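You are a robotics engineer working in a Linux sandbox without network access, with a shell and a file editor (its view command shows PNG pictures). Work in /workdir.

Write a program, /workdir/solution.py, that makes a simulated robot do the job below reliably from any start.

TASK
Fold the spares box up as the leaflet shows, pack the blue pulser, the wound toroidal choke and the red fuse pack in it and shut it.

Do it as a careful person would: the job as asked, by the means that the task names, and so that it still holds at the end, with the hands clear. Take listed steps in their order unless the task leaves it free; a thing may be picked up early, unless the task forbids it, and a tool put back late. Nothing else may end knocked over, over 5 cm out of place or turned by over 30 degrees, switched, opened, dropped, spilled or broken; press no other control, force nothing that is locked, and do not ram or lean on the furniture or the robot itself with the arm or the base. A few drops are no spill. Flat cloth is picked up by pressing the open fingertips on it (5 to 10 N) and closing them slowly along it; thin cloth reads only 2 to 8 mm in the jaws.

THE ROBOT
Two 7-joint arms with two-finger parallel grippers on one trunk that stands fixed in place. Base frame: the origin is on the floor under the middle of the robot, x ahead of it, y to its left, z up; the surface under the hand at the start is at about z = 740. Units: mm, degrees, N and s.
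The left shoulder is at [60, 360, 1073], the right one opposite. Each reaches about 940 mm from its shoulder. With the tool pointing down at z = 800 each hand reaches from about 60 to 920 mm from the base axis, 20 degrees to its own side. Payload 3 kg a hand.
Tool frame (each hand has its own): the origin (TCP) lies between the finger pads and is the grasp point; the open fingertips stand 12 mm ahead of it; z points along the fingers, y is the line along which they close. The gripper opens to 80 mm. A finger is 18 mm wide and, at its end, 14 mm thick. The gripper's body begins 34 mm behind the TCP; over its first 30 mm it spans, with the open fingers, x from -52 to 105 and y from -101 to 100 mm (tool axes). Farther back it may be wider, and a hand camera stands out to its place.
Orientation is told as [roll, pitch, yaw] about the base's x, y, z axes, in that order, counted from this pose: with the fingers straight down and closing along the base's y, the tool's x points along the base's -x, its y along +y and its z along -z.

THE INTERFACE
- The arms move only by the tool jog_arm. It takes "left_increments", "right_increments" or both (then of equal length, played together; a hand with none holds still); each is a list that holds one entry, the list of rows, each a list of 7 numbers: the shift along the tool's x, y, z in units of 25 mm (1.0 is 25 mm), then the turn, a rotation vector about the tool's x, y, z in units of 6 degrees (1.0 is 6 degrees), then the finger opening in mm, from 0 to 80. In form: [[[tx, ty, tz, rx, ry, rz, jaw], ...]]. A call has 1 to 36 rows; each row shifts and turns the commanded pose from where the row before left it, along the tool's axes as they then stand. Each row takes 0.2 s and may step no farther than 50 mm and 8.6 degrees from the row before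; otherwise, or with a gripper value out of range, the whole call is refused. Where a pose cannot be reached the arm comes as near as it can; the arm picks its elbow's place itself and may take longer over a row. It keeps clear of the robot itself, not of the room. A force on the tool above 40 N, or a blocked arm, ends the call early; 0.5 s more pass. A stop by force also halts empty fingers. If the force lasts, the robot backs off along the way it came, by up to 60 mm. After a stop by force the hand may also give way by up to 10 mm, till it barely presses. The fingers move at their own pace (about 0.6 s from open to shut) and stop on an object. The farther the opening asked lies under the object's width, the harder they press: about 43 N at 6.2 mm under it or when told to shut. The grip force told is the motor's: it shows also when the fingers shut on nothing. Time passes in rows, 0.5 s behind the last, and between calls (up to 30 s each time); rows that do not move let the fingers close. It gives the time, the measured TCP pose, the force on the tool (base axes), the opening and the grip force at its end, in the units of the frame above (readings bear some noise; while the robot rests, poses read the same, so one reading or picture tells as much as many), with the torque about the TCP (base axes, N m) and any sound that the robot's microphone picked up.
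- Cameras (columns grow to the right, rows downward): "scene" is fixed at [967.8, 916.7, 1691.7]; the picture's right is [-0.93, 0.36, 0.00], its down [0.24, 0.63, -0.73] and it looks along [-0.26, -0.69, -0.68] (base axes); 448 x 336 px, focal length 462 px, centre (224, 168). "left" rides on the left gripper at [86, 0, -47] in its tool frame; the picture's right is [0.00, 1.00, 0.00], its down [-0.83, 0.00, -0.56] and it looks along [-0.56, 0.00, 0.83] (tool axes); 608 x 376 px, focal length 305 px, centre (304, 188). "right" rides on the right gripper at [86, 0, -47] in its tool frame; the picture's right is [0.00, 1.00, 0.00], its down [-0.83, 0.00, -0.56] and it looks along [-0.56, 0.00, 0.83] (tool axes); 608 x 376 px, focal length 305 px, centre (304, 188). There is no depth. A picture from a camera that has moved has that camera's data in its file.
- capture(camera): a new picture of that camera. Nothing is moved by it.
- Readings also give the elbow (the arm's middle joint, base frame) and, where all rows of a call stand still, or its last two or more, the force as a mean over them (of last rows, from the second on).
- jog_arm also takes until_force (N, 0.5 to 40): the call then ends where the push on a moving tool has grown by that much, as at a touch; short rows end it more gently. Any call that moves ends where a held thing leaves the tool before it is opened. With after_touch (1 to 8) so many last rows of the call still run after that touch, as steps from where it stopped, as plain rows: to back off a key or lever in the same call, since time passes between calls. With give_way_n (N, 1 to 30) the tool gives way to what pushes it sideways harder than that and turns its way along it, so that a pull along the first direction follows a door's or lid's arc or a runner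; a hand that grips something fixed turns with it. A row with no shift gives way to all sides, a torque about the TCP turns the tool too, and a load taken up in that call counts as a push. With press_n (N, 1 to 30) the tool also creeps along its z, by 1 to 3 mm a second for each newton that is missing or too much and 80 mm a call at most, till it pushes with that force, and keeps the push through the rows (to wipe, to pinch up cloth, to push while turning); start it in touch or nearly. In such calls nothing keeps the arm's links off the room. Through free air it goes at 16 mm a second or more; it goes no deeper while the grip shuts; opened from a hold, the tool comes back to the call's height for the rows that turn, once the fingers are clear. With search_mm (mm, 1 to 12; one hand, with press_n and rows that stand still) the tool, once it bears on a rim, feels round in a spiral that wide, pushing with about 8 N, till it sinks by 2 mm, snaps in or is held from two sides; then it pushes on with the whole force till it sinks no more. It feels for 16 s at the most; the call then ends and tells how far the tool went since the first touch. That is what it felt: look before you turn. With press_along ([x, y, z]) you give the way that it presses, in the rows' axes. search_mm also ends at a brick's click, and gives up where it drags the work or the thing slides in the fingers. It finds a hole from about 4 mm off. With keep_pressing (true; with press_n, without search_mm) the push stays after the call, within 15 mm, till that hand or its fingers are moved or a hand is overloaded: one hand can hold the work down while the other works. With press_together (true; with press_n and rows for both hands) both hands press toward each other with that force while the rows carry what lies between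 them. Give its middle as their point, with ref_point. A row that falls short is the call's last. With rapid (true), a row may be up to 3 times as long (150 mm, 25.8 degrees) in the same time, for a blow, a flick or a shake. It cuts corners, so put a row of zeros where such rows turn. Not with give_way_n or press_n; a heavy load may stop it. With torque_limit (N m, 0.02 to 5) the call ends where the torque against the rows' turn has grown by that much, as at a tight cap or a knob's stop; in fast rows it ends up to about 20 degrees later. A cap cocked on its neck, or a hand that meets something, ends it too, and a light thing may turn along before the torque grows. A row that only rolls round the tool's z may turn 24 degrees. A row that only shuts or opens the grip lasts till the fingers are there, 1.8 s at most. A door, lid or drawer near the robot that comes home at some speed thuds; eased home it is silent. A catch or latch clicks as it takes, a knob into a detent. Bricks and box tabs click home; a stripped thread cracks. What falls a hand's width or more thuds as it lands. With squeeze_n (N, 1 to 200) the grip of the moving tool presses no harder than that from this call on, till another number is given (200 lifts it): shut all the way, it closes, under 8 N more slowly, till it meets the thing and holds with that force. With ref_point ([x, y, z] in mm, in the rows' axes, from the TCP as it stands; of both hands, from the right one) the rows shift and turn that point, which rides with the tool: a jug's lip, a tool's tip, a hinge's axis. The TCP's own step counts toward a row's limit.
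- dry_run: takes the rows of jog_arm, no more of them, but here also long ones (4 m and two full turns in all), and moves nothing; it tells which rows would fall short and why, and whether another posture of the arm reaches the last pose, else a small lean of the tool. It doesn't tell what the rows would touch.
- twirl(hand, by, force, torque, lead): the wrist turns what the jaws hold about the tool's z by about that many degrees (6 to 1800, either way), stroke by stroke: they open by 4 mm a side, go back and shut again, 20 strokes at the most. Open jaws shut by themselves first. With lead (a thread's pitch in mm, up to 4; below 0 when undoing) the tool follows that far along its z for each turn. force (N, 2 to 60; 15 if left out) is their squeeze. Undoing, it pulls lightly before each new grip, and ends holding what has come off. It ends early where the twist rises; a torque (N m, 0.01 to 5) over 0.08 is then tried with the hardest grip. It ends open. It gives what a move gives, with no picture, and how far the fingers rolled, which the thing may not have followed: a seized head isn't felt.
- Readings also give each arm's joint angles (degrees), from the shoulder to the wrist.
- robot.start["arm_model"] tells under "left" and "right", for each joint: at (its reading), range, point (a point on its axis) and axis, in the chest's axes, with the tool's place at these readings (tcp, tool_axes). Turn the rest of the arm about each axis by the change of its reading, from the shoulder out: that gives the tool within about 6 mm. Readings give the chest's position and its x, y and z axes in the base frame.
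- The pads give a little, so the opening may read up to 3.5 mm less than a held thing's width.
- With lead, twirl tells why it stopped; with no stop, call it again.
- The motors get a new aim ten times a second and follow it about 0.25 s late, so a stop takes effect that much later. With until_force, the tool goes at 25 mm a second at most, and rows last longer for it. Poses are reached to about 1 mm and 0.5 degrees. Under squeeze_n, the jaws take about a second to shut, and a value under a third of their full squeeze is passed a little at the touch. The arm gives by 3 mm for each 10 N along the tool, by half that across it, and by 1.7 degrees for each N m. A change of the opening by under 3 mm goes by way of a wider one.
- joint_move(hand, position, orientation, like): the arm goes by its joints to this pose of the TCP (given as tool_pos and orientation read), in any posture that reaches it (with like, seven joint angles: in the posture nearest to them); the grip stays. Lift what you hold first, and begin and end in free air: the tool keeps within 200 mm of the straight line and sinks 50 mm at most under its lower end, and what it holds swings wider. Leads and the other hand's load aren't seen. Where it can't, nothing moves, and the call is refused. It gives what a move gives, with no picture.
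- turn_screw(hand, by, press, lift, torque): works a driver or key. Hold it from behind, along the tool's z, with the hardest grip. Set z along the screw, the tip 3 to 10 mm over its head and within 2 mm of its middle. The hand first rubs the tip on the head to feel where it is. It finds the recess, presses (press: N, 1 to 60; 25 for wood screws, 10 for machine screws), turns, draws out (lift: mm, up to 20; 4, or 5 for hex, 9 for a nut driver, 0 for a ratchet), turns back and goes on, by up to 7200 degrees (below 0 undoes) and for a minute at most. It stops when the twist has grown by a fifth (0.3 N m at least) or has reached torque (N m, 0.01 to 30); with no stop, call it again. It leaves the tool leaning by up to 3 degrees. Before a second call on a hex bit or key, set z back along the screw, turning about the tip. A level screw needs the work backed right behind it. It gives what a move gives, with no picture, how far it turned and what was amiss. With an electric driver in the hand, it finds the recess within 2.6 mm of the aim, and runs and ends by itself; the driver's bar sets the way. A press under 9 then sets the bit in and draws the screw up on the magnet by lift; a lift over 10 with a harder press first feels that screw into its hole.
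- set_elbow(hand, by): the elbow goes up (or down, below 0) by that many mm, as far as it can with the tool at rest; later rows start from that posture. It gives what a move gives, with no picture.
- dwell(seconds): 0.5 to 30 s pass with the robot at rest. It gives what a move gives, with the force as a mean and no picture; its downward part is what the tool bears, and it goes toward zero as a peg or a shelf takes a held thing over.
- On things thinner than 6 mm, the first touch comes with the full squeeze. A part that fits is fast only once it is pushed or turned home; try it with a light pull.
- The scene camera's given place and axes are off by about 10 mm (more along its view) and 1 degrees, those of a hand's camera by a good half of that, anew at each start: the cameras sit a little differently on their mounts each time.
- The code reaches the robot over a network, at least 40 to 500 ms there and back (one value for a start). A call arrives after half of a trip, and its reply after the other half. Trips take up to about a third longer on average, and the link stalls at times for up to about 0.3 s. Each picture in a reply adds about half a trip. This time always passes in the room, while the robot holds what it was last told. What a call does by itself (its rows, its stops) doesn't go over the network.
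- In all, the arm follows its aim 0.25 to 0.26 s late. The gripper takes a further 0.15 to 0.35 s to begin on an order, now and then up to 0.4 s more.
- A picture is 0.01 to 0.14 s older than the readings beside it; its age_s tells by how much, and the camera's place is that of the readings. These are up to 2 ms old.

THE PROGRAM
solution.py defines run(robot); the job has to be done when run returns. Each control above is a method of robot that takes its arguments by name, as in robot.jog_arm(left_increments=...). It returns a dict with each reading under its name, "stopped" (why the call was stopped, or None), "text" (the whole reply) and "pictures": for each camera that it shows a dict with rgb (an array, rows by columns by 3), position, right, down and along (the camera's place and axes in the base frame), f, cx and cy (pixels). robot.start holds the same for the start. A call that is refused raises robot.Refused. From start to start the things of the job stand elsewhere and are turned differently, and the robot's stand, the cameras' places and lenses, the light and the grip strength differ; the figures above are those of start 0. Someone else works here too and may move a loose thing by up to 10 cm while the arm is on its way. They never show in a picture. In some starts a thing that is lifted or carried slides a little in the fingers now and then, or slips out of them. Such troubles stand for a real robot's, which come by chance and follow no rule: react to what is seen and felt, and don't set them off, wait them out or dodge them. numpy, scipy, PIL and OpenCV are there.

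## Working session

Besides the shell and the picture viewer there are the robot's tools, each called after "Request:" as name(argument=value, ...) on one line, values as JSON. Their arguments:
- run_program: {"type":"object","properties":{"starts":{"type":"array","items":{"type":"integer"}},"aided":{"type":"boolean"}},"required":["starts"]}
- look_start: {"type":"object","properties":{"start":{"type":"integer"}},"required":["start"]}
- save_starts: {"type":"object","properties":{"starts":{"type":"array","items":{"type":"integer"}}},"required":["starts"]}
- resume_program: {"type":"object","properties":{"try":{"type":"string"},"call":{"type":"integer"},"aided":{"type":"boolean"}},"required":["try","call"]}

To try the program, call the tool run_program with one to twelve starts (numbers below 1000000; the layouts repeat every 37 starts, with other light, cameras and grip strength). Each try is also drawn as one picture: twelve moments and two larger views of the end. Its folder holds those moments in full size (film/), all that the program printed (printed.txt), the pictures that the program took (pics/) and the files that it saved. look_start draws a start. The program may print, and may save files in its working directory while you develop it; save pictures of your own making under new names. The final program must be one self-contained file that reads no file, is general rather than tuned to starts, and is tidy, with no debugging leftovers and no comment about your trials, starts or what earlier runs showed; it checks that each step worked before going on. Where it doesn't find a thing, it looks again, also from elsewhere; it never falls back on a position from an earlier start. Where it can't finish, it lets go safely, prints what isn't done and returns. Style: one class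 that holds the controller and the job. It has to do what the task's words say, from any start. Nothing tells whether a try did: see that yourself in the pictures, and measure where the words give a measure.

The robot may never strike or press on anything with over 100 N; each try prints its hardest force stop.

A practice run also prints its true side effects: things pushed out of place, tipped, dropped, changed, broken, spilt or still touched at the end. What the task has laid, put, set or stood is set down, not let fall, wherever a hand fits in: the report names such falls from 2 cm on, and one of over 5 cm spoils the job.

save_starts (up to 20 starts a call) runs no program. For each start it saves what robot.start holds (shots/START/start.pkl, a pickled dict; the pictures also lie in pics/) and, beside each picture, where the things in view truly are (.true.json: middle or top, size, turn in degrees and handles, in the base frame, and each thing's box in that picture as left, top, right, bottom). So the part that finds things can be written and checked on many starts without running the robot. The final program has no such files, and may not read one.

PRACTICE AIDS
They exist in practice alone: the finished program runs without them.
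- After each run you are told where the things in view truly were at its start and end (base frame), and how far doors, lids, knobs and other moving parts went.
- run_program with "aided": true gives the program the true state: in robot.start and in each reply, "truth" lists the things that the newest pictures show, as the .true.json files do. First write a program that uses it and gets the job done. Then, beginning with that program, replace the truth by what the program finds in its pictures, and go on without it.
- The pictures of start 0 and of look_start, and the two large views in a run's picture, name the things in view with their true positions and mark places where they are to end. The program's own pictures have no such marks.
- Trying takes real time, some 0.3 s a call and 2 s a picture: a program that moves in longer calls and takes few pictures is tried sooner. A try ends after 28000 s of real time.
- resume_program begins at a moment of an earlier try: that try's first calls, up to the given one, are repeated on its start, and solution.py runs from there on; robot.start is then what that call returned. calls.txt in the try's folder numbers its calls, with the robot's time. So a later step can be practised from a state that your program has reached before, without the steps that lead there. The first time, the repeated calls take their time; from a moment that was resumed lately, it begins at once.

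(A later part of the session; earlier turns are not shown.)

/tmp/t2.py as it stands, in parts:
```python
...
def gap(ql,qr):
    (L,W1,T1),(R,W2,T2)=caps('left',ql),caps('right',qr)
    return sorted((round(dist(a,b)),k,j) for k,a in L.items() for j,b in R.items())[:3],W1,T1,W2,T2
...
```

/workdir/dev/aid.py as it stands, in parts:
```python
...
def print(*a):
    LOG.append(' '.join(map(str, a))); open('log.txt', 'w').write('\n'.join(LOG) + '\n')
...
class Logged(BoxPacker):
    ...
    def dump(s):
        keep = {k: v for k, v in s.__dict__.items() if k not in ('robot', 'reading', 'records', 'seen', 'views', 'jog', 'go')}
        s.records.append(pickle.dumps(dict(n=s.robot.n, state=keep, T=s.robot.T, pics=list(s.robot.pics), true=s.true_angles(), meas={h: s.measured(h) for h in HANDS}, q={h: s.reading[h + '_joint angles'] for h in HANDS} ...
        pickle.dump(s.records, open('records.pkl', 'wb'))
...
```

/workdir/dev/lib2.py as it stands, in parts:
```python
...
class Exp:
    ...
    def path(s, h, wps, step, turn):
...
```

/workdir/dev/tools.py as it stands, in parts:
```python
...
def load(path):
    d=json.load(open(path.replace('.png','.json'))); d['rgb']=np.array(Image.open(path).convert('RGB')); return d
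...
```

Request:
resume_program(try="100_start101", call=116, aided=true)

```text
start 101: the program ran to its end; ended at 363 s after 26 calls; force stops 0; side effects: none; picture: runs/102_start101/film.png
truly, at the start (base frame, mm): spares box middle [665.0, 42.0, 741.0], turned 84.0 degrees; blue pulser middle [840.0, -138.0, 750.0], turned -149.0 degrees; spares box inside top [663.0, 42.0, 743.0], turned 84.0 degrees; wound toroidal choke middle [603.0, -203.0, 750.0], turned 163.0 degrees; red fuse pack middle [482.0, -178.0, 750.0], turned 94.0 degrees; leaflet middle [721.0, -375.0, 873.0], turned 177.0 degrees; spares box right back ear middle [574.0, 158.0, 741.0], turned to 0.0 degrees (shut 90.0, open 0.0); spares box left back ear middle [551.0, -52.0, 741.0], turned to 0.0 degrees (shut 90.0, open 0.0); spares box right side middle [676.0, 147.0, 741.0], turned to -0.0 degrees (shut 90.0, open 0.0); spares box left lid wing middle [451.0, -30.0, 741.0], turned to 0.0 degrees (shut 90.0, open 0.0); spares box right lid wing middle [472.0, 159.0, 741.0], turned to 0.0 degrees (shut 90.0, open 0.0); spares box left side middle [653.0, -63.0, 741.0], turned to -0.0 degrees (shut 90.0, open 0.0); spares box back wall middle [562.0, 53.0, 741.0], turned to -0.0 degrees (shut 90.0, open 0.0); spares box lid middle [465.0, 64.0, 741.0], turned to -0.0 degrees (shut 90.0, open 0.0); spares box right front ear middle [781.0, 135.0, 741.0], turned to -0.0 degrees (shut 90.0, open 0.0); spares box front wall middle [767.0, 30.0, 741.0], turned to -0.0 degrees (shut 90.0, open 0.0)
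truly, at the end (base frame, mm): spares box middle [518.0, 65.0, 742.0], turned 84.0 degrees; blue pulser middle [840.0, -138.0, 750.0], turned -149.0 degrees; spares box inside top [516.0, 66.0, 743.0], turned 84.0 degrees; wound toroidal choke middle [603.0, -203.0, 750.0], turned 163.0 degrees; red fuse pack middle [482.0, -178.0, 750.0], turned 94.0 degrees; spares box wall top middle [593.0, 58.0, 790.0], turned to 87.3 degrees (shut 90.0, open 0.0); spares box inner wall middle [589.0, 58.0, 766.0], turned to 91.9 degrees (shut 90.0, open 0.0); spares box front wall middle [597.0, 57.0, 766.0], turned to 89.4 degrees (shut 90.0, open 0.0); spares box left front ear middle [588.0, 6.0, 765.0], turned to 89.6 degrees (shut 90.0, open 0.0); spares box right back ear middle [445.0, 128.0, 766.0], turned to 83.5 degrees (shut 90.0, open 0.0); spares box right front ear middle [598.0, 110.0, 766.0], turned to 89.6 degrees (shut 90.0, open 0.0); spares box back wall middle [415.0, 76.0, 742.0], turned to -0.1 degrees (shut 90.0, open 0.0); spares box left back ear middle [434.0, 19.0, 765.0], turned to 83.7 degrees (shut 90.0, open 0.0); spares box left side middle [510.0, -16.0, 766.0], turned to 90.3 degrees (shut 90.0, open 0.0); spares box lid middle [317.0, 85.0, 741.0], turned to 0.1 degrees (shut 90.0, open 0.0); spares box right side middle [526.0, 147.0, 766.0], turned to 89.1 degrees (shut 90.0, open 0.0)
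truly, parts that move: spares box right back ear turns from 90 (shut) to 0 (open) degrees: 0 at the start, -50.9 to 91.6 on the way, 83.5 at the end; spares box left back ear turns from 90 (shut) to 0 (open) degrees: 0 at the start, -59.5 to 92.1 on the way, 83.7 at the end; spares box right side turns from 90 (shut) to 0 (open) degrees: -0 at the start, -0.1 to 152.7 on the way, 89.1 at the end; spares box left lid wing turns from 90 (shut) to 0 (open) degrees: 0 at the start, 0 to 0.1 on the way, 0.1 at the end; spares box right lid wing turns from 90 (shut) to 0 (open) degrees: 0 at the start, 0 to 0 on the way, 0 at the end; spares box left side turns from 90 (shut) to 0 (open) degrees: -0 at the start, -0 to 155.1 on the way, 90.3 at the end; spares box back wall turns from 90 (shut) to 0 (open) degrees: -0 at the start, -1.5 to 0.8 on the way, -0.1 at the end; spares box lid turns from 90 (shut) to 0 (open) degrees: -0 at the start, -0.5 to 0.9 on the way, 0.1 at the end
```

```bash
cd /workdir && dev/G 102 120 150 150
```

```text
#120 hold_and_reach t318 B[23.9 -165. 70.6] F[1 0 1] w20 A[-0.5 77.1 68.7] F[-1 0 0] w80 |
#121 joint_move left [78. 22. -38. 151. -6. -5. 45.]
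#122 hold_and_reach t322 B[23.3 -165.1 55.3] F[-1 0 0] w20 A[1.5 76. 52.1] F[-1 2 20] w78 | LS=82
#123 roll_front t324 A[0.3 73.6 46.3] F[-1 2 14] w60 | LS=92 RS=90 LF=88 RF=87 LB=90 RB=90
#124 roll_front t328 B[22.8 -73.5 12.8] F[-1 2 2] w46 | LF=90 RF=90 FW=90 WT=12 IW=137
#125 roll_front t331 B[23. -74.3 13.] F[0 -3 -1] w17 | box=[1 -3]1t1 LB=84 RB=84 WT=38 IW=130
#126 roll_front t332 B[22.9 -76.7 11.7] F[1 -3 1] w11 | box=[1 -2]1t1 WT=54 IW=124
#127 roll_front t334 B[23.1 -77.1 11.7] F[2 -6 0] w9 | box=[0 -2]-0t1 LB=86 RB=86 WT=59 IW=120
#128 roll_front t336 A[-20. 114.5 78.9] F[0 0 0] w61 | box=[1 0]-0t0 LB=84 RB=84
#129 roll_front t337 B[21.9 -75.7 9.8] F[2 3 11] w9 | box=[0 0]-0t0
#130 roll_front t340 B[21.9 -74.6 6.2] F[5 -5 21] w11 | LS=90 WT=75 IW=104
#131 roll_front t342 B[21.7 -74.4 6.3] F[-1 3 9] w9 | box=[0 1]-0t0
#132 roll_front t343 B[22.3 -74.9 6.4] F[-1 1 6] w9 | 
#133 roll_front t346 B[22. -73.8 5.4] F[7 -1 25] w9 | box=[0 2]-0t0 WT=80 IW=100 // heard: click, click
#134 roll_front t348 B[21.5 -74.8 5.9] F[-1 1 5] w9 | box=[0 1]-0t0
#135 roll_front t351 B[22.5 -74.4 8.3] F[0 0 0] w70 | box=[1 1]-0t0
#136 roll_front t355 B[22.7 -74.3 54.9] F[0 0 -1] w0 | 
#137 bear_on t357 B[22.4 -76.1 52.1] F[5 3 21] w0 | box=[0 0]-0t2 BW=-2
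#138 bear_on t359 B[22.1 -76.1 52.] F[5 2 25] w0 | 
#139 bear_on t361 B[21.7 -76.8 50.9] F[4 2 28] w0 | box=[0 0]-0t3 WT=89 IW=92
#140 rise t362 A[-20.3 114.6 128.8] F[0 0 0] w61 B[22.8 -74. 130.1] F[0 0 1] w0 | box=[0 0]-0t0 WT=87 BW=0
#142 fit q0.80 err[2.1 0.5 0.5] 
```

```bash
cd /workdir && cat > /tmp/t3.py <<'E'
import sys; sys.path.insert(0,'/tmp')
from t2 import *
D=[]
for d in sorted(glob.glob('/workdir/runs/0[789]*')+glob.glob('/workdir/runs/1*')):
    try: R=[pickle.loads(r) for r in pickle.load(open(d+'/records.pkl','rb'))]
    except OSError: continue
    L={int(l.split()[0][1:]):l for l in list(open(d+'/log.txt'))[::-1] if l[0]=='#'}
    last=-9
    for r in R:
        if 'q' not in r or r['n'] not in L: continue
        l=L[r['n']]; hit='the other arm' in l; D.append((d[14:],r['n'],l.split()[1],hit,r['q']))
        if hit and r['n']>last+4: last=r['n']; print(d[14:],r['n'],l.split()[1],gap(r['q']['left'],r['q']['right'])[0][:2])
pickle.dump(D,open('/tmp/qs.pkl','wb')); print(len(D))
E
python3 /tmp/t3.py
```

```text
089_start17 173 raise_lid [(13, 'hand', 'l5b'), (30, 'hand', 'l6')]
089_start17 263 shut_lid [(13, 'l5b', 'l5b'), (26, 'l6', 'l5b')]
089_start32 278 shut_lid [(13, 'l5b', 'l5b'), (34, 'l5b', 'l6')]
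091_start17 163 raise_lid [(7, 'hand', 'l5b'), (32, 'hand', 'l6')]
091_start17 174 raise_lid [(11, 'hand', 'l5b'), (31, 'hand', 'l6')]
092_start17 156 raise_lid [(9, 'hand', 'l5b'), (33, 'hand', 'l6')]
098_start51 62 <module> [(4, 'l5b', 'l5b'), (32, 'l6', 'l5b')]
099_start51 55 sw [(6, 'l5b', 'l5b'), (41, 'l6', 'l5b')]
100_start103 23 lift_edge [(7, 'l67', 'l5b'), (7, 'l7', 'l5b')]
100_start75 92 raise_front [(-7, 'l5b', 'l7'), (4, 'l5b', 'l67')]
100_start81 133 station [(6, 'l67', 'l5b'), (6, 'l7', 'l5b')]
100_start81 138 hold_and_reach [(5, 'l7', 'l5b'), (7, 'l67', 'l5b')]
100_start89 125 station [(5, 'l67', 'l5b'), (5, 'l7', 'l5b')]
100_start93 108 raise_front [(-7, 'l5b', 'l7'), (3, 'l5b', 'l67')]
100_start93 120 raise_front [(-14, 'l5b', 'l7'), (-9, 'l5b', 'l67')]
15238
```

```bash
cd /workdir && wc -l src/*.py && cat src/a_head.py src/b_motion.py
```

```text
  193 src/a_head.py
  241 src/b_motion.py
  305 src/c_vision.py
  504 src/d_job.py
    3 src/e_run.py
 1246 total
"""Folds the spares box up, packs the three parts into it and shuts it.

The job is planned in the box frame: its origin lies on the table under the middle of the box's
floor, y points to the lid and z up. The "lid hand" works from the +y and -x sides and the "tray
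hand" from the -y and +x sides; x is mirrored where that keeps the arms from crossing.

A hand's pose is [x, y, z, az, lx, ly, jaw]: the point between the fingertips, the azimuth of its
camera, the lean of its wrist toward x and y, and the opening. Units are mm, degrees and N.
"""
import contextlib
import itertools
import re

import cv2
import numpy as np
from scipy.optimize import differential_evolution
from scipy.spatial.transform import Rotation

HANDS = ('left', 'right')
CAMERAS = (*HANDS, 'scene')
BACKDROP, INNER_FACE, OUTER_FACE = range(3)
FINGER_ROW = 284  # the fingers fill a hand's picture from here down
GOOD_FIT, POOR_FIT = .66, .55  # shares of the box's edges that the pictures bear out
CAMERA_SPREAD = (5, 5, 5, .7, .7, .7, 2.5)
POSE = ('x', 'y', 'z', 'az', 'lx', 'ly', 'jaw')
TABLE = 740.0
SHOULDER = {'left': np.array([60., 360, 1073]), 'right': np.array([60., -360, 1073])}
MID_AZIMUTH = {'left': 97., 'right': 263.}  # the middle of each wrist's range
ARM_CRAMPED, ARM_SPAN = 275.0, 708.0  # from shoulder to wrist, nearly folded and nearly stretched
HIGH_Z = 260.0  # fingertips at this height keep the gripper above the leaflet
PARKING = {'left': ((430, 340, 1040), (440, 430, 1040)), 'right': ((470, -170, 1030), (530, -260, 1250))}
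FINGER = 9.0  # half a finger's width
FINGER_END = 14.0  # a fingertip's thickness
SKIM = 0.9  # height at which a fingertip meets the edge of flat card

# The blank's creases, and the widths of the panels beyond them.
SIDE_X, SIDE_WIDTH = 81.5, 48.3
WING_X, WING_WIDTH = 77.0, 39.5
FLAP_Y, FLAP_WIDTH = 275.2, 39.8
EAR_Y, WALL_Y, TOP_Y, INNER_Y = 75.7, 79.1, 127.2, 133.8
CARD = 3.0

# Each panel's parent, outward azimuth and outline from its crease on. Only the half at +x is given.
HALF_BLANK = {
    'floor': (None, 90, [(SIDE_X, -WALL_Y), (SIDE_X, WALL_Y)]),
    'front wall': ('floor', -90, [(83, -WALL_Y), (83, -TOP_Y)]),
    'wall top': ('front wall', -90, [(78.5, -TOP_Y), (78.5, -INNER_Y)]),
    'inner wall': ('wall top', -90, [(78.5, -INNER_Y), (75.5, -180)]),
    'back wall': ('floor', 90, [(SIDE_X, WALL_Y), (SIDE_X, TOP_Y)]),
    'lid': ('back wall', 90, [(WING_X, TOP_Y), (WING_X, FLAP_Y)]),
    'flap': ('lid', 90, [(72, FLAP_Y), (61, 315)]),
    '{} side': ('floor', 0, [(SIDE_X, -EAR_Y), (129.8, -EAR_Y), (129.8, EAR_Y), (SIDE_X, EAR_Y)]),
    '{} front ear': ('{} side', -90, [(84.7, -EAR_Y), (84.7, -135), (118, -135), (127.8, -116), (127.8, -EAR_Y)]),
    '{} back ear': ('{} side', 90, [(84.7, EAR_Y), (84.7, 131), (118, 131), (127.8, 112), (127.8, EAR_Y)]),
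    '{} wing': ('lid', 0, [(WING_X, 132), (92, 137), (105, 152), (116.5, 174), (116.5, 254), (WING_X, 270)]),
}

FRONT, BACK = ('front wall', 'wall top', 'inner wall'), ('back wall', 'lid', 'flap')

# The angles at which a panel may come to rest.
RANGES = {'floor': (0, 0), 'side': (0, 115), 'front ear': (-45, 115), 'back ear': (-45, 115),
          'front wall': (0, 93), 'wall top': (0, 95), 'inner wall': (0, 125),
          'back wall': (0, 92), 'lid': (-5, 120), 'wing': (0, 125), 'flap': (0, 110)}

# Size of each part, and its place in the box with the camera's azimuth there.
PARTS = {'blue pulser': (46, 55, 21), 'wound toroidal choke': (42, 42, 20), 'red fuse pack': (52, 30, 20)}
PLACES = {'blue pulser': (20, -25, -90), 'wound toroidal choke': (26, 41, -90), 'red fuse pack': (-39, 12, 180)}
FLAT, *TIPPED = [0, 1, 2], [0, 2, 1], [1, 2, 0]  # the ways in which a part's axes can lie

# The leaflet's printed face, from the middle of its foot; it leans back toward +y.
LEAFLET = np.array([(-210, 0, 0), (210, 0, 0), (210, 134, 265), (-210, 134, 265)], float)

# The gripper's body, its camera and the wrist: spans in the tool's x and y and in height over the fingertips.
HAND_BOXES = [((-27, 27), (-100, 100), (46, 115)), ((-52, 105), (-25, 25), (52, 100)), ((-52, 52), (-52, 52), (115, 280))]


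def vec(*values):
    return np.array(values, float)


def unit(v):
    return v / np.linalg.norm(v)


def cos(degrees):
    return np.cos(np.radians(degrees))


def sin(degrees):
    return np.sin(np.radians(degrees))


def heading(degrees):
    return vec(cos(degrees), sin(degrees))


def azimuth(v):
    return np.degrees(np.arctan2(v[1], v[0]))


def wrap(angle, middle=0.0):
    return (angle - middle + 180) % 360 - 180 + middle


def ramp(value, nought, one):
    return np.clip((value - nought) / (one - nought), 0, 1)


def sample(image, pixels):
    return cv2.remap(image.astype(np.float32, copy=False), pixels.astype(np.float32), None, cv2.INTER_LINEAR,
                     borderMode=cv2.BORDER_REPLICATE)


def rotation(rotvec):
    return cv2.Rodrigues(np.radians(np.asarray(rotvec, float)))[0]


def along_outline(corners, spacing):
    """Points along a closed outline, and the outline's direction at each."""
    points, directions = [], []
    for start, end in zip(corners, np.roll(corners, -1, 0)):
        count = int(np.linalg.norm(end - start) / spacing) + 1
        points += [start + (end - start) * (i + .5) / count for i in range(count)]
        directions += [unit(end - start)] * count
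    return np.array(points), np.array(directions)


def rectangle(centre, yaw, size, z):
    corners = np.array([(-1, -1, 0), (1, -1, 0), (1, 1, 0), (-1, 1, 0)]) * size / 2
    return corners @ rotation((0, 0, yaw)).T + (*centre[:2], z)


def whole_blank():
    """Each panel's parent, a point on its crease, the crease's direction and the outline in the card's middle plane."""
    panels = {}
    for name, (parent, az, half) in HALF_BLANK.items():
        for word, side in (('left', -1), ('right', 1)):
            corners = half if '{}' in name else half + [(-x, y) for x, y in half[::-1]]
            outline = np.array([(side * x, y, CARD / 2) for x, y in corners])
            panels[name.format(word)] = parent and parent.format(word), outline[0], vec(sin(az), -side * cos(az), 0), outline
    return panels


def edge_samples(outline):
    """Pairs of close points along the edges of both faces."""
    points, directions = along_outline(outline, 7)
    pairs = np.stack([points, points + directions], 1)
    return np.concatenate([pairs + (0, 0, side * CARD / 2) for side in (-1, 1)])


PANELS = whole_blank()
ANGLE_LIMITS = np.array([RANGES[re.sub('left |right ', '', name)] for name in PANELS], float)
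EDGE_SAMPLES = {name: edge_samples(panel[3]) for name, panel in PANELS.items()}
CHOKE_RING = np.array([(*radius * heading(az), z) for radius, z in ((16, -2), (18, 2), (16, 6), (12, 8)) for az in range(0, 360, 20)])


def lowest(cost, bounds, guess, effort):
    guess = np.clip(guess, bounds[:, 0] + 1e-6, bounds[:, 1] - 1e-6)
    return differential_evolution(cost, bounds, x0=guess, popsize=7, maxiter=effort, tol=0, polish=False, seed=0).x


def prepared(camera, picture):
    """A picture, cut off above the fingers, with the colour maps that the fits use."""
    rgb = picture['rgb'][:FINGER_ROW if camera in HANDS else None]
    red, green, blue = np.moveaxis(np.log(cv2.GaussianBlur(rgb.astype(np.float32), (0, 0), .9) + 6), 2, 0)
    warmth, tint = red - blue, green - (red + blue) / 2
    greyish = (abs(warmth) < .3) & (abs(tint) < .1)
    if greyish.any():
        warmth, tint = warmth - np.percentile(warmth[greyish], 25), tint - np.median(tint[greyish])
    brown = ramp(warmth, .25, .42) * ramp(tint, -.08, -.02) * ramp(tint, .28, .2)
    step = 9 if camera in HANDS else 5
    grid = np.mgrid[4:rgb.shape[1]:step, 4:rgb.shape[0]:step].reshape(2, -1).T
    return dict(picture, camera=camera, position=vec(*picture['position']),
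                axes=np.column_stack([picture[key] for key in ('right', 'down', 'along')]),
                light=green, warmth=warmth, grid=grid, brown=cv2.blur(brown, (5, 5))[grid[:, 1], grid[:, 0]],
                colours=dict(zip(PARTS, (warmth < -.4, tint > .11 + abs(warmth - .1) / 14, (tint < -.2) & (warmth > .35)))))


def coloured_points(part, eye):
    """Points whose hull is what an eye sees of a part's colour, both from the part's middle. The pulser's ends are black."""
    if part == 'wound toroidal choke':
        return CHOKE_RING
    signs, half = np.array(list(itertools.product((-1, 1), repeat=3))), vec(*PARTS[part]) / 2
    if part == 'blue pulser':
        return signs[(signs * eye > (half[0] + np.linalg.norm(eye) / 9, np.inf, 0)).any(1)] * (half - (0, 1.5, 0))
    return signs * half


def to(x=None, y=None, z=None, **more):
    """A waypoint in the box frame; what it leaves out stays as it is. n is its least number of rows."""
    return {key: value for key, value in dict(x=x, y=y, z=z, **more).items() if value is not None}


class BoxPacker:
    def __init__(self, robot):
        self.robot = robot
        self.reading = robot.start
        self.aim = {hand: self.measured(hand) for hand in HANDS}
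        self.origin, self.yaw, self.mirror = vec(0, 0, TABLE), 0.0, 1
        self.lid_hand, self.tray_hand = HANDS
        self.first_origin = self.origin
        self.angle = dict.fromkeys(PANELS, 0.0)
        self.free_z = HIGH_Z
        self.parts, self.leaflet, self.carrier = {}, None, None
        self.camera_fix = {camera: np.zeros(7) for camera in CAMERAS}  # shift, turn, per cent of focal length

    # ------------------------------------------------------------------ frames

    @property
    def box_axes(self):
        return rotation((0, 0, self.yaw)) * (self.mirror, 1, 1)

    @staticmethod
    def tool_axes(pose):
        return rotation((-pose[5], pose[4], 0)) @ rotation((0, 0, pose[3])) * (1, -1, -1)

    def other(self, hand):
        return HANDS[1 - HANDS.index(hand)]

    def measured(self, hand):
        axes = Rotation.from_euler('xyz', self.reading[hand + '_orientation'], degrees=True).as_matrix()
        axes = axes * (-1, 1, -1)
        up = -axes[:, 2]
        lean = heading(azimuth(up)) * np.degrees(np.arctan2(np.hypot(*up[:2]), up[2]))
        camera = azimuth(rotation((lean[1], -lean[0], 0)) @ axes[:, 0])
        return vec(*(self.reading[hand + '_tool_pos'] - 12 * up), wrap(camera, MID_AZIMUTH[hand]), *lean,
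                   np.clip(self.reading[hand + '_width'], 0, 80))

    def in_box(self, pose):
        axes = self.box_axes.T
        return vec(*axes @ (pose[:3] - self.origin), azimuth(axes[:2, :2] @ heading(pose[3])),
                   *axes[:2, :2] @ pose[4:6], pose[6])

    def in_base(self, hand, pose):
        axes = self.box_axes
        camera = wrap(azimuth(axes[:2, :2] @ heading(pose[3])), MID_AZIMUTH[hand])
        return vec(*(axes @ pose[:3] + self.origin), camera, *axes[:2, :2] @ pose[4:6], pose[6])

    def resolve(self, hand, waypoint, before=None):
        """The pose in the base frame that a waypoint stands for."""
        local = self.in_box(self.aim[hand] if before is None else before)
        return self.in_base(hand, vec(*(waypoint.get(key, value) for key, value in zip(POSE, local))))

    def waypoint(self, pose):
        return dict(zip(POSE, self.in_box(pose)))

    def place(self, hand):
        return self.in_box(self.measured(hand))

    def force(self, hand):
        return self.box_axes.T @ self.reading[hand + '_force']

    def wrist(self, hand, pose):
        axes = self.tool_axes(pose)
        top = pose[:3] - 222 * axes[:, 2]
        return top + 88 * unit(axes[:, :2] @ axes[:, :2].T @ (SHOULDER[hand] - top))

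    def stretch(self, hand, pose):
        return np.linalg.norm(self.wrist(hand, pose) - SHOULDER[hand])

    def within_reach(self, hand, waypoint):
        """The waypoint, drawn in if it is far from the shoulder, or lowered if it is so close that the elbow would stick out."""
        pose = self.resolve(hand, waypoint)
        inward = (SHOULDER[hand] - pose[:3])[:2]
        if abs(inward[1]) > 135:
            pose[2] = min(pose[2], TABLE + max(135, np.linalg.norm(inward) - 190))
        while self.stretch(hand, pose) > ARM_SPAN:
            pose[:2] += 4 * unit(inward)
        return dict(waypoint, **to(*self.in_box(pose)[:3]))

    def share_work(self):
        """The lid goes to the hand on the side that it points to."""
        leftward = heading(azimuth(self.origin) + 83)
        self.lid_hand, self.tray_hand = HANDS if heading(self.yaw + 90) @ leftward > 0 else HANDS[::-1]
        self.mirror = -1 if (heading(self.yaw) @ leftward > 0) == (self.lid_hand == 'left') else 1

    # ------------------------------------------------------------------ motion

    def interpolate(self, hand, waypoints, before=None):
        pose, poses = self.aim[hand] if before is None else before, []
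        for waypoint in waypoints:
            goal = self.resolve(hand, waypoint, pose)
            step = goal - pose
            rows = np.ceil(max(np.linalg.norm(step[:3]) / 40, np.linalg.norm(step[3:6]) / 7.5, waypoint.get('n', 1)))
            poses += [vec(*(pose + step * i / rows)[:6], goal[6]) for i in range(1, int(rows) + 1)]
            pose = goal
        return poses

    def increments(self, pose, poses):
        rows = []
        for goal in poses:
            old, new = self.tool_axes(pose), self.tool_axes(goal)
            shift = goal[:3] - pose[:3] - 12 * (new[:, 2] - old[:, 2])
            turn = Rotation.from_matrix(old.T @ new).as_rotvec(degrees=True)
            rows.append(vec(*old.T @ shift / 25, *turn / 6, goal[6]).tolist())
            pose = goal
        return [rows]

    def jog(self, tracks, **options):
        rows = {hand + '_increments': self.increments(self.aim[hand], poses) for hand, poses in tracks.items()}
        self.reading = self.robot.jog_arm(**rows, **options)
        self.aim.update({hand: poses[-1].copy() for hand, poses in tracks.items()})
        text = self.reading['text']
        if self.reading['stopped'] or 'out of reach' in text:
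            for hand in HANDS:
                self.aim[hand][:6] = self.measured(hand)[:6]
        return text

    def move(self, paths, resumes=2, **options):
        """Leads the hands through their waypoints together, going on after a passing jolt. Returns what was told."""
        tracks = {hand: self.interpolate(hand, waypoints) for hand, waypoints in paths.items()}
        told = ''
        while any(tracks.values()):
            rows = max(map(len, tracks.values()))
            tracks = {hand: poses + poses[-1:] * (rows - len(poses)) for hand, poses in tracks.items()}
            before = {hand: self.aim[hand].copy() for hand in HANDS}
            text = self.jog({hand: poses[:36] for hand, poses in tracks.items()}, **options)
            told += text
            stop = self.reading['stopped'] or ''
            short = [hand for hand, poses in tracks.items() if np.linalg.norm((poses[:36][-1] - self.aim[hand])[:3]) > 6]
            if not stop and not short:
                tracks = {hand: poses[36:] for hand, poses in tracks.items()}
                continue
            if resumes and re.search('the other arm|arm on something outside', text):
                for hand in HANDS:
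                    self.raise_elbow(hand, -30, 400 if 'the other arm' in text else 40)
            elif resumes and not stop and re.search('joint [13] at its end', text):
                self.reading = self.robot.set_elbow(hand=short[0], by=-50)
            elif not resumes or not stop or 'blocked' in stop:
                raise InterruptedError('a hand was stopped' if stop else 'a hand could not reach its place')
            resumes, options = resumes - 1, {}
            row = re.search(r'row (\d+)', stop or text)
            done = max(0, (int(row.group(1)) if row else min(rows, 36)) - 2)
            for hand in HANDS:
                rest = ([before[hand]] + tracks[hand])[done:] if hand in tracks else [before[hand]]
                tracks[hand] = [self.aim[hand] + (rest[0] - self.aim[hand]) * i / 4 for i in (1, 2, 3)] + rest
        return told

    def go(self, hand, *waypoints, **options):
        return self.move({hand: waypoints}, **options)

    def travel(self, hand, *waypoints):
        """Moves a hand through free air. Near the shoulder the elbow swings out, so it is put back every few rows."""
        poses = self.interpolate(hand, waypoints)
        while poses:
            rows = 3 if min(self.stretch(hand, pose) for pose in poses[:12]) < 480 else 12
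            self.go(hand, *map(self.waypoint, poses[:rows]), resumes=0)
            poses = poses[rows:]
            if self.aim[hand][2] > TABLE + 125:
                self.untwist(hand)

    def raise_elbow(self, hand, least, most):
        """Raises an elbow that has swung outward by less or more than that."""
        outward = unit(np.cross((0, 0, SHOULDER[hand][1]), self.wrist(hand, self.aim[hand]) - SHOULDER[hand]))
        if not least < (self.reading[hand + '_elbow'] - SHOULDER[hand]) @ outward < most:
            self.reading = self.robot.set_elbow(hand=hand, by=100)

    def untwist(self, hand):
        """Turns back an arm that has rolled about itself, since its elbow would swing wide or a joint come to its end."""
        swing, lift, upper_roll, bend, fore_roll, tilt, _ = self.reading[hand + '_joint angles']
        if abs(upper_roll) > 25 or abs(fore_roll) > 35:
            sense, az = -np.sign(SHOULDER[hand][1]), azimuth(self.wrist(hand, self.aim[hand]) - SHOULDER[hand])
            like = vec(sense * az, lift * cos(swing - sense * az), 0, max(45, bend), 0, tilt * cos(fore_roll),
                       sense * (az + 180 - self.aim[hand][3]))
            with contextlib.suppress(self.robot.Refused):
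                self.reading = self.robot.joint_move(hand=hand, position=self.reading[hand + '_tool_pos'],
                                                     orientation=self.reading[hand + '_orientation'], like=like.tolist())

    def upward(self, hand):
        return to(z=max(self.within_reach(hand, to(z=self.free_z))['z'], self.aim[hand][2] - TABLE), n=3)

    def rise(self):
        try:
            self.move({hand: [self.upward(hand)] for hand in HANDS})
        except InterruptedError:
            back = {hand: self.aim[hand] + vec(*25 * unit(SHOULDER[hand] - self.aim[hand][:3]), 0, 0, 0, 0) for hand in HANDS}
            self.move({hand: [to(*self.in_box(back[hand])[:3], n=3), self.upward(hand)] for hand in HANDS})

    def station(self, places, height=None):
        """Brings both hands above new places. Where one has to turn, they first make room for each other."""
        for hand in HANDS:
            self.untwist(hand)
        places = {hand: self.within_reach(hand, dict(place, z=height or self.free_z)) for hand, place in places.items()}
        goals = {hand: self.resolve(hand, places[hand]) for hand in HANDS}
        paths = {hand: [self.upward(hand)] for hand in HANDS}
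        steps = [goals[hand] - self.aim[hand] for hand in HANDS]
        if any(abs(step[3]) > 20 or step[2] < -50 for step in steps):
            rows = int(max(max(abs(step[3]) / 7, np.linalg.norm(step[:3]) / 35) for step in steps)) + 1
            for poses, n in ((self.aim, 4), (goals, rows)):
                local = {hand: self.in_box(poses[hand]) for hand in HANDS}
                apart = unit(vec(-1, 1))
                lack = max(0, 250 - (local[self.lid_hand] - local[self.tray_hand])[:2] @ apart)
                for hand, share in ((self.lid_hand, .5), (self.tray_hand, -.5)):
                    x, y = local[hand][:2] + apart * lack * share
                    via = to(x, y, max(self.free_z, places[hand]['z'], self.upward(hand)['z']), az=local[hand][3], lx=0, ly=0, n=n)
                    paths[hand].append(self.within_reach(hand, via))
        self.move({hand: paths[hand] + [dict(places[hand], n=4)] for hand in HANDS})
        for hand in HANDS:
            self.untwist(hand)
            self.aim[hand][:6] += .4 * (self.measured(hand) - self.aim[hand])[:6]
        return places

    def hold_and_reach(self, worker, start, hold, height=CARD, press=20):
        """The worker goes down to its start while the other hand pins the card to the table."""
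        holder = self.other(worker)
        self.station({worker: start, holder: hold})
        self.move({worker: [dict(start, z=70)], holder: [dict(hold, z=70)]})
        for hand in HANDS:
            self.untwist(hand)
        touch = height + FINGER * sin(np.hypot(hold['lx'], hold['ly']))
        self.move({worker: [dict(start, z=start['z'] + 9, n=2), to(z=start['z'] + 3, n=3), to(z=start['z'], n=4)],
                   holder: [dict(hold, z=touch + 8, n=2), to(z=touch + 1, n=3), to(z=touch - press / 2.3, n=4)]})
        if self.force(holder)[2] < .8 * press:
            self.bear_on(holder, lambda depth: to(z=touch - depth), vec(0, 0, 1), press / 2.3 + 2.5, press - 1)

    def skim_table(self, hand, dip):
        """Brings the fingertips' lowest corner, dip under their middle, to just above the table top."""
        for _ in range(4):
            z = self.place(hand)[2] - dip
            if z < 1.4 and self.force(hand)[2] < 3:
                return
            self.aim[hand][2] += z - SKIM if z >= 1.4 else -.7
            self.go(hand, to(z=SKIM + dip, n=max(1, int(z * 1.5))))

    def bear_on(self, hand, waypoint_at, away, depth, push):
        """Pushes deeper until the card pushes back along `away`; returns the depth that it took."""
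        lack = 0
        for _ in range(3):
            depth += min(2.5, lack / 1.5)
            self.go(hand, dict(waypoint_at(depth), n=4), to(n=2), resumes=4)
            lack = push - self.force(hand) @ away
            if lack < 2.5:
                break
        return depth
```

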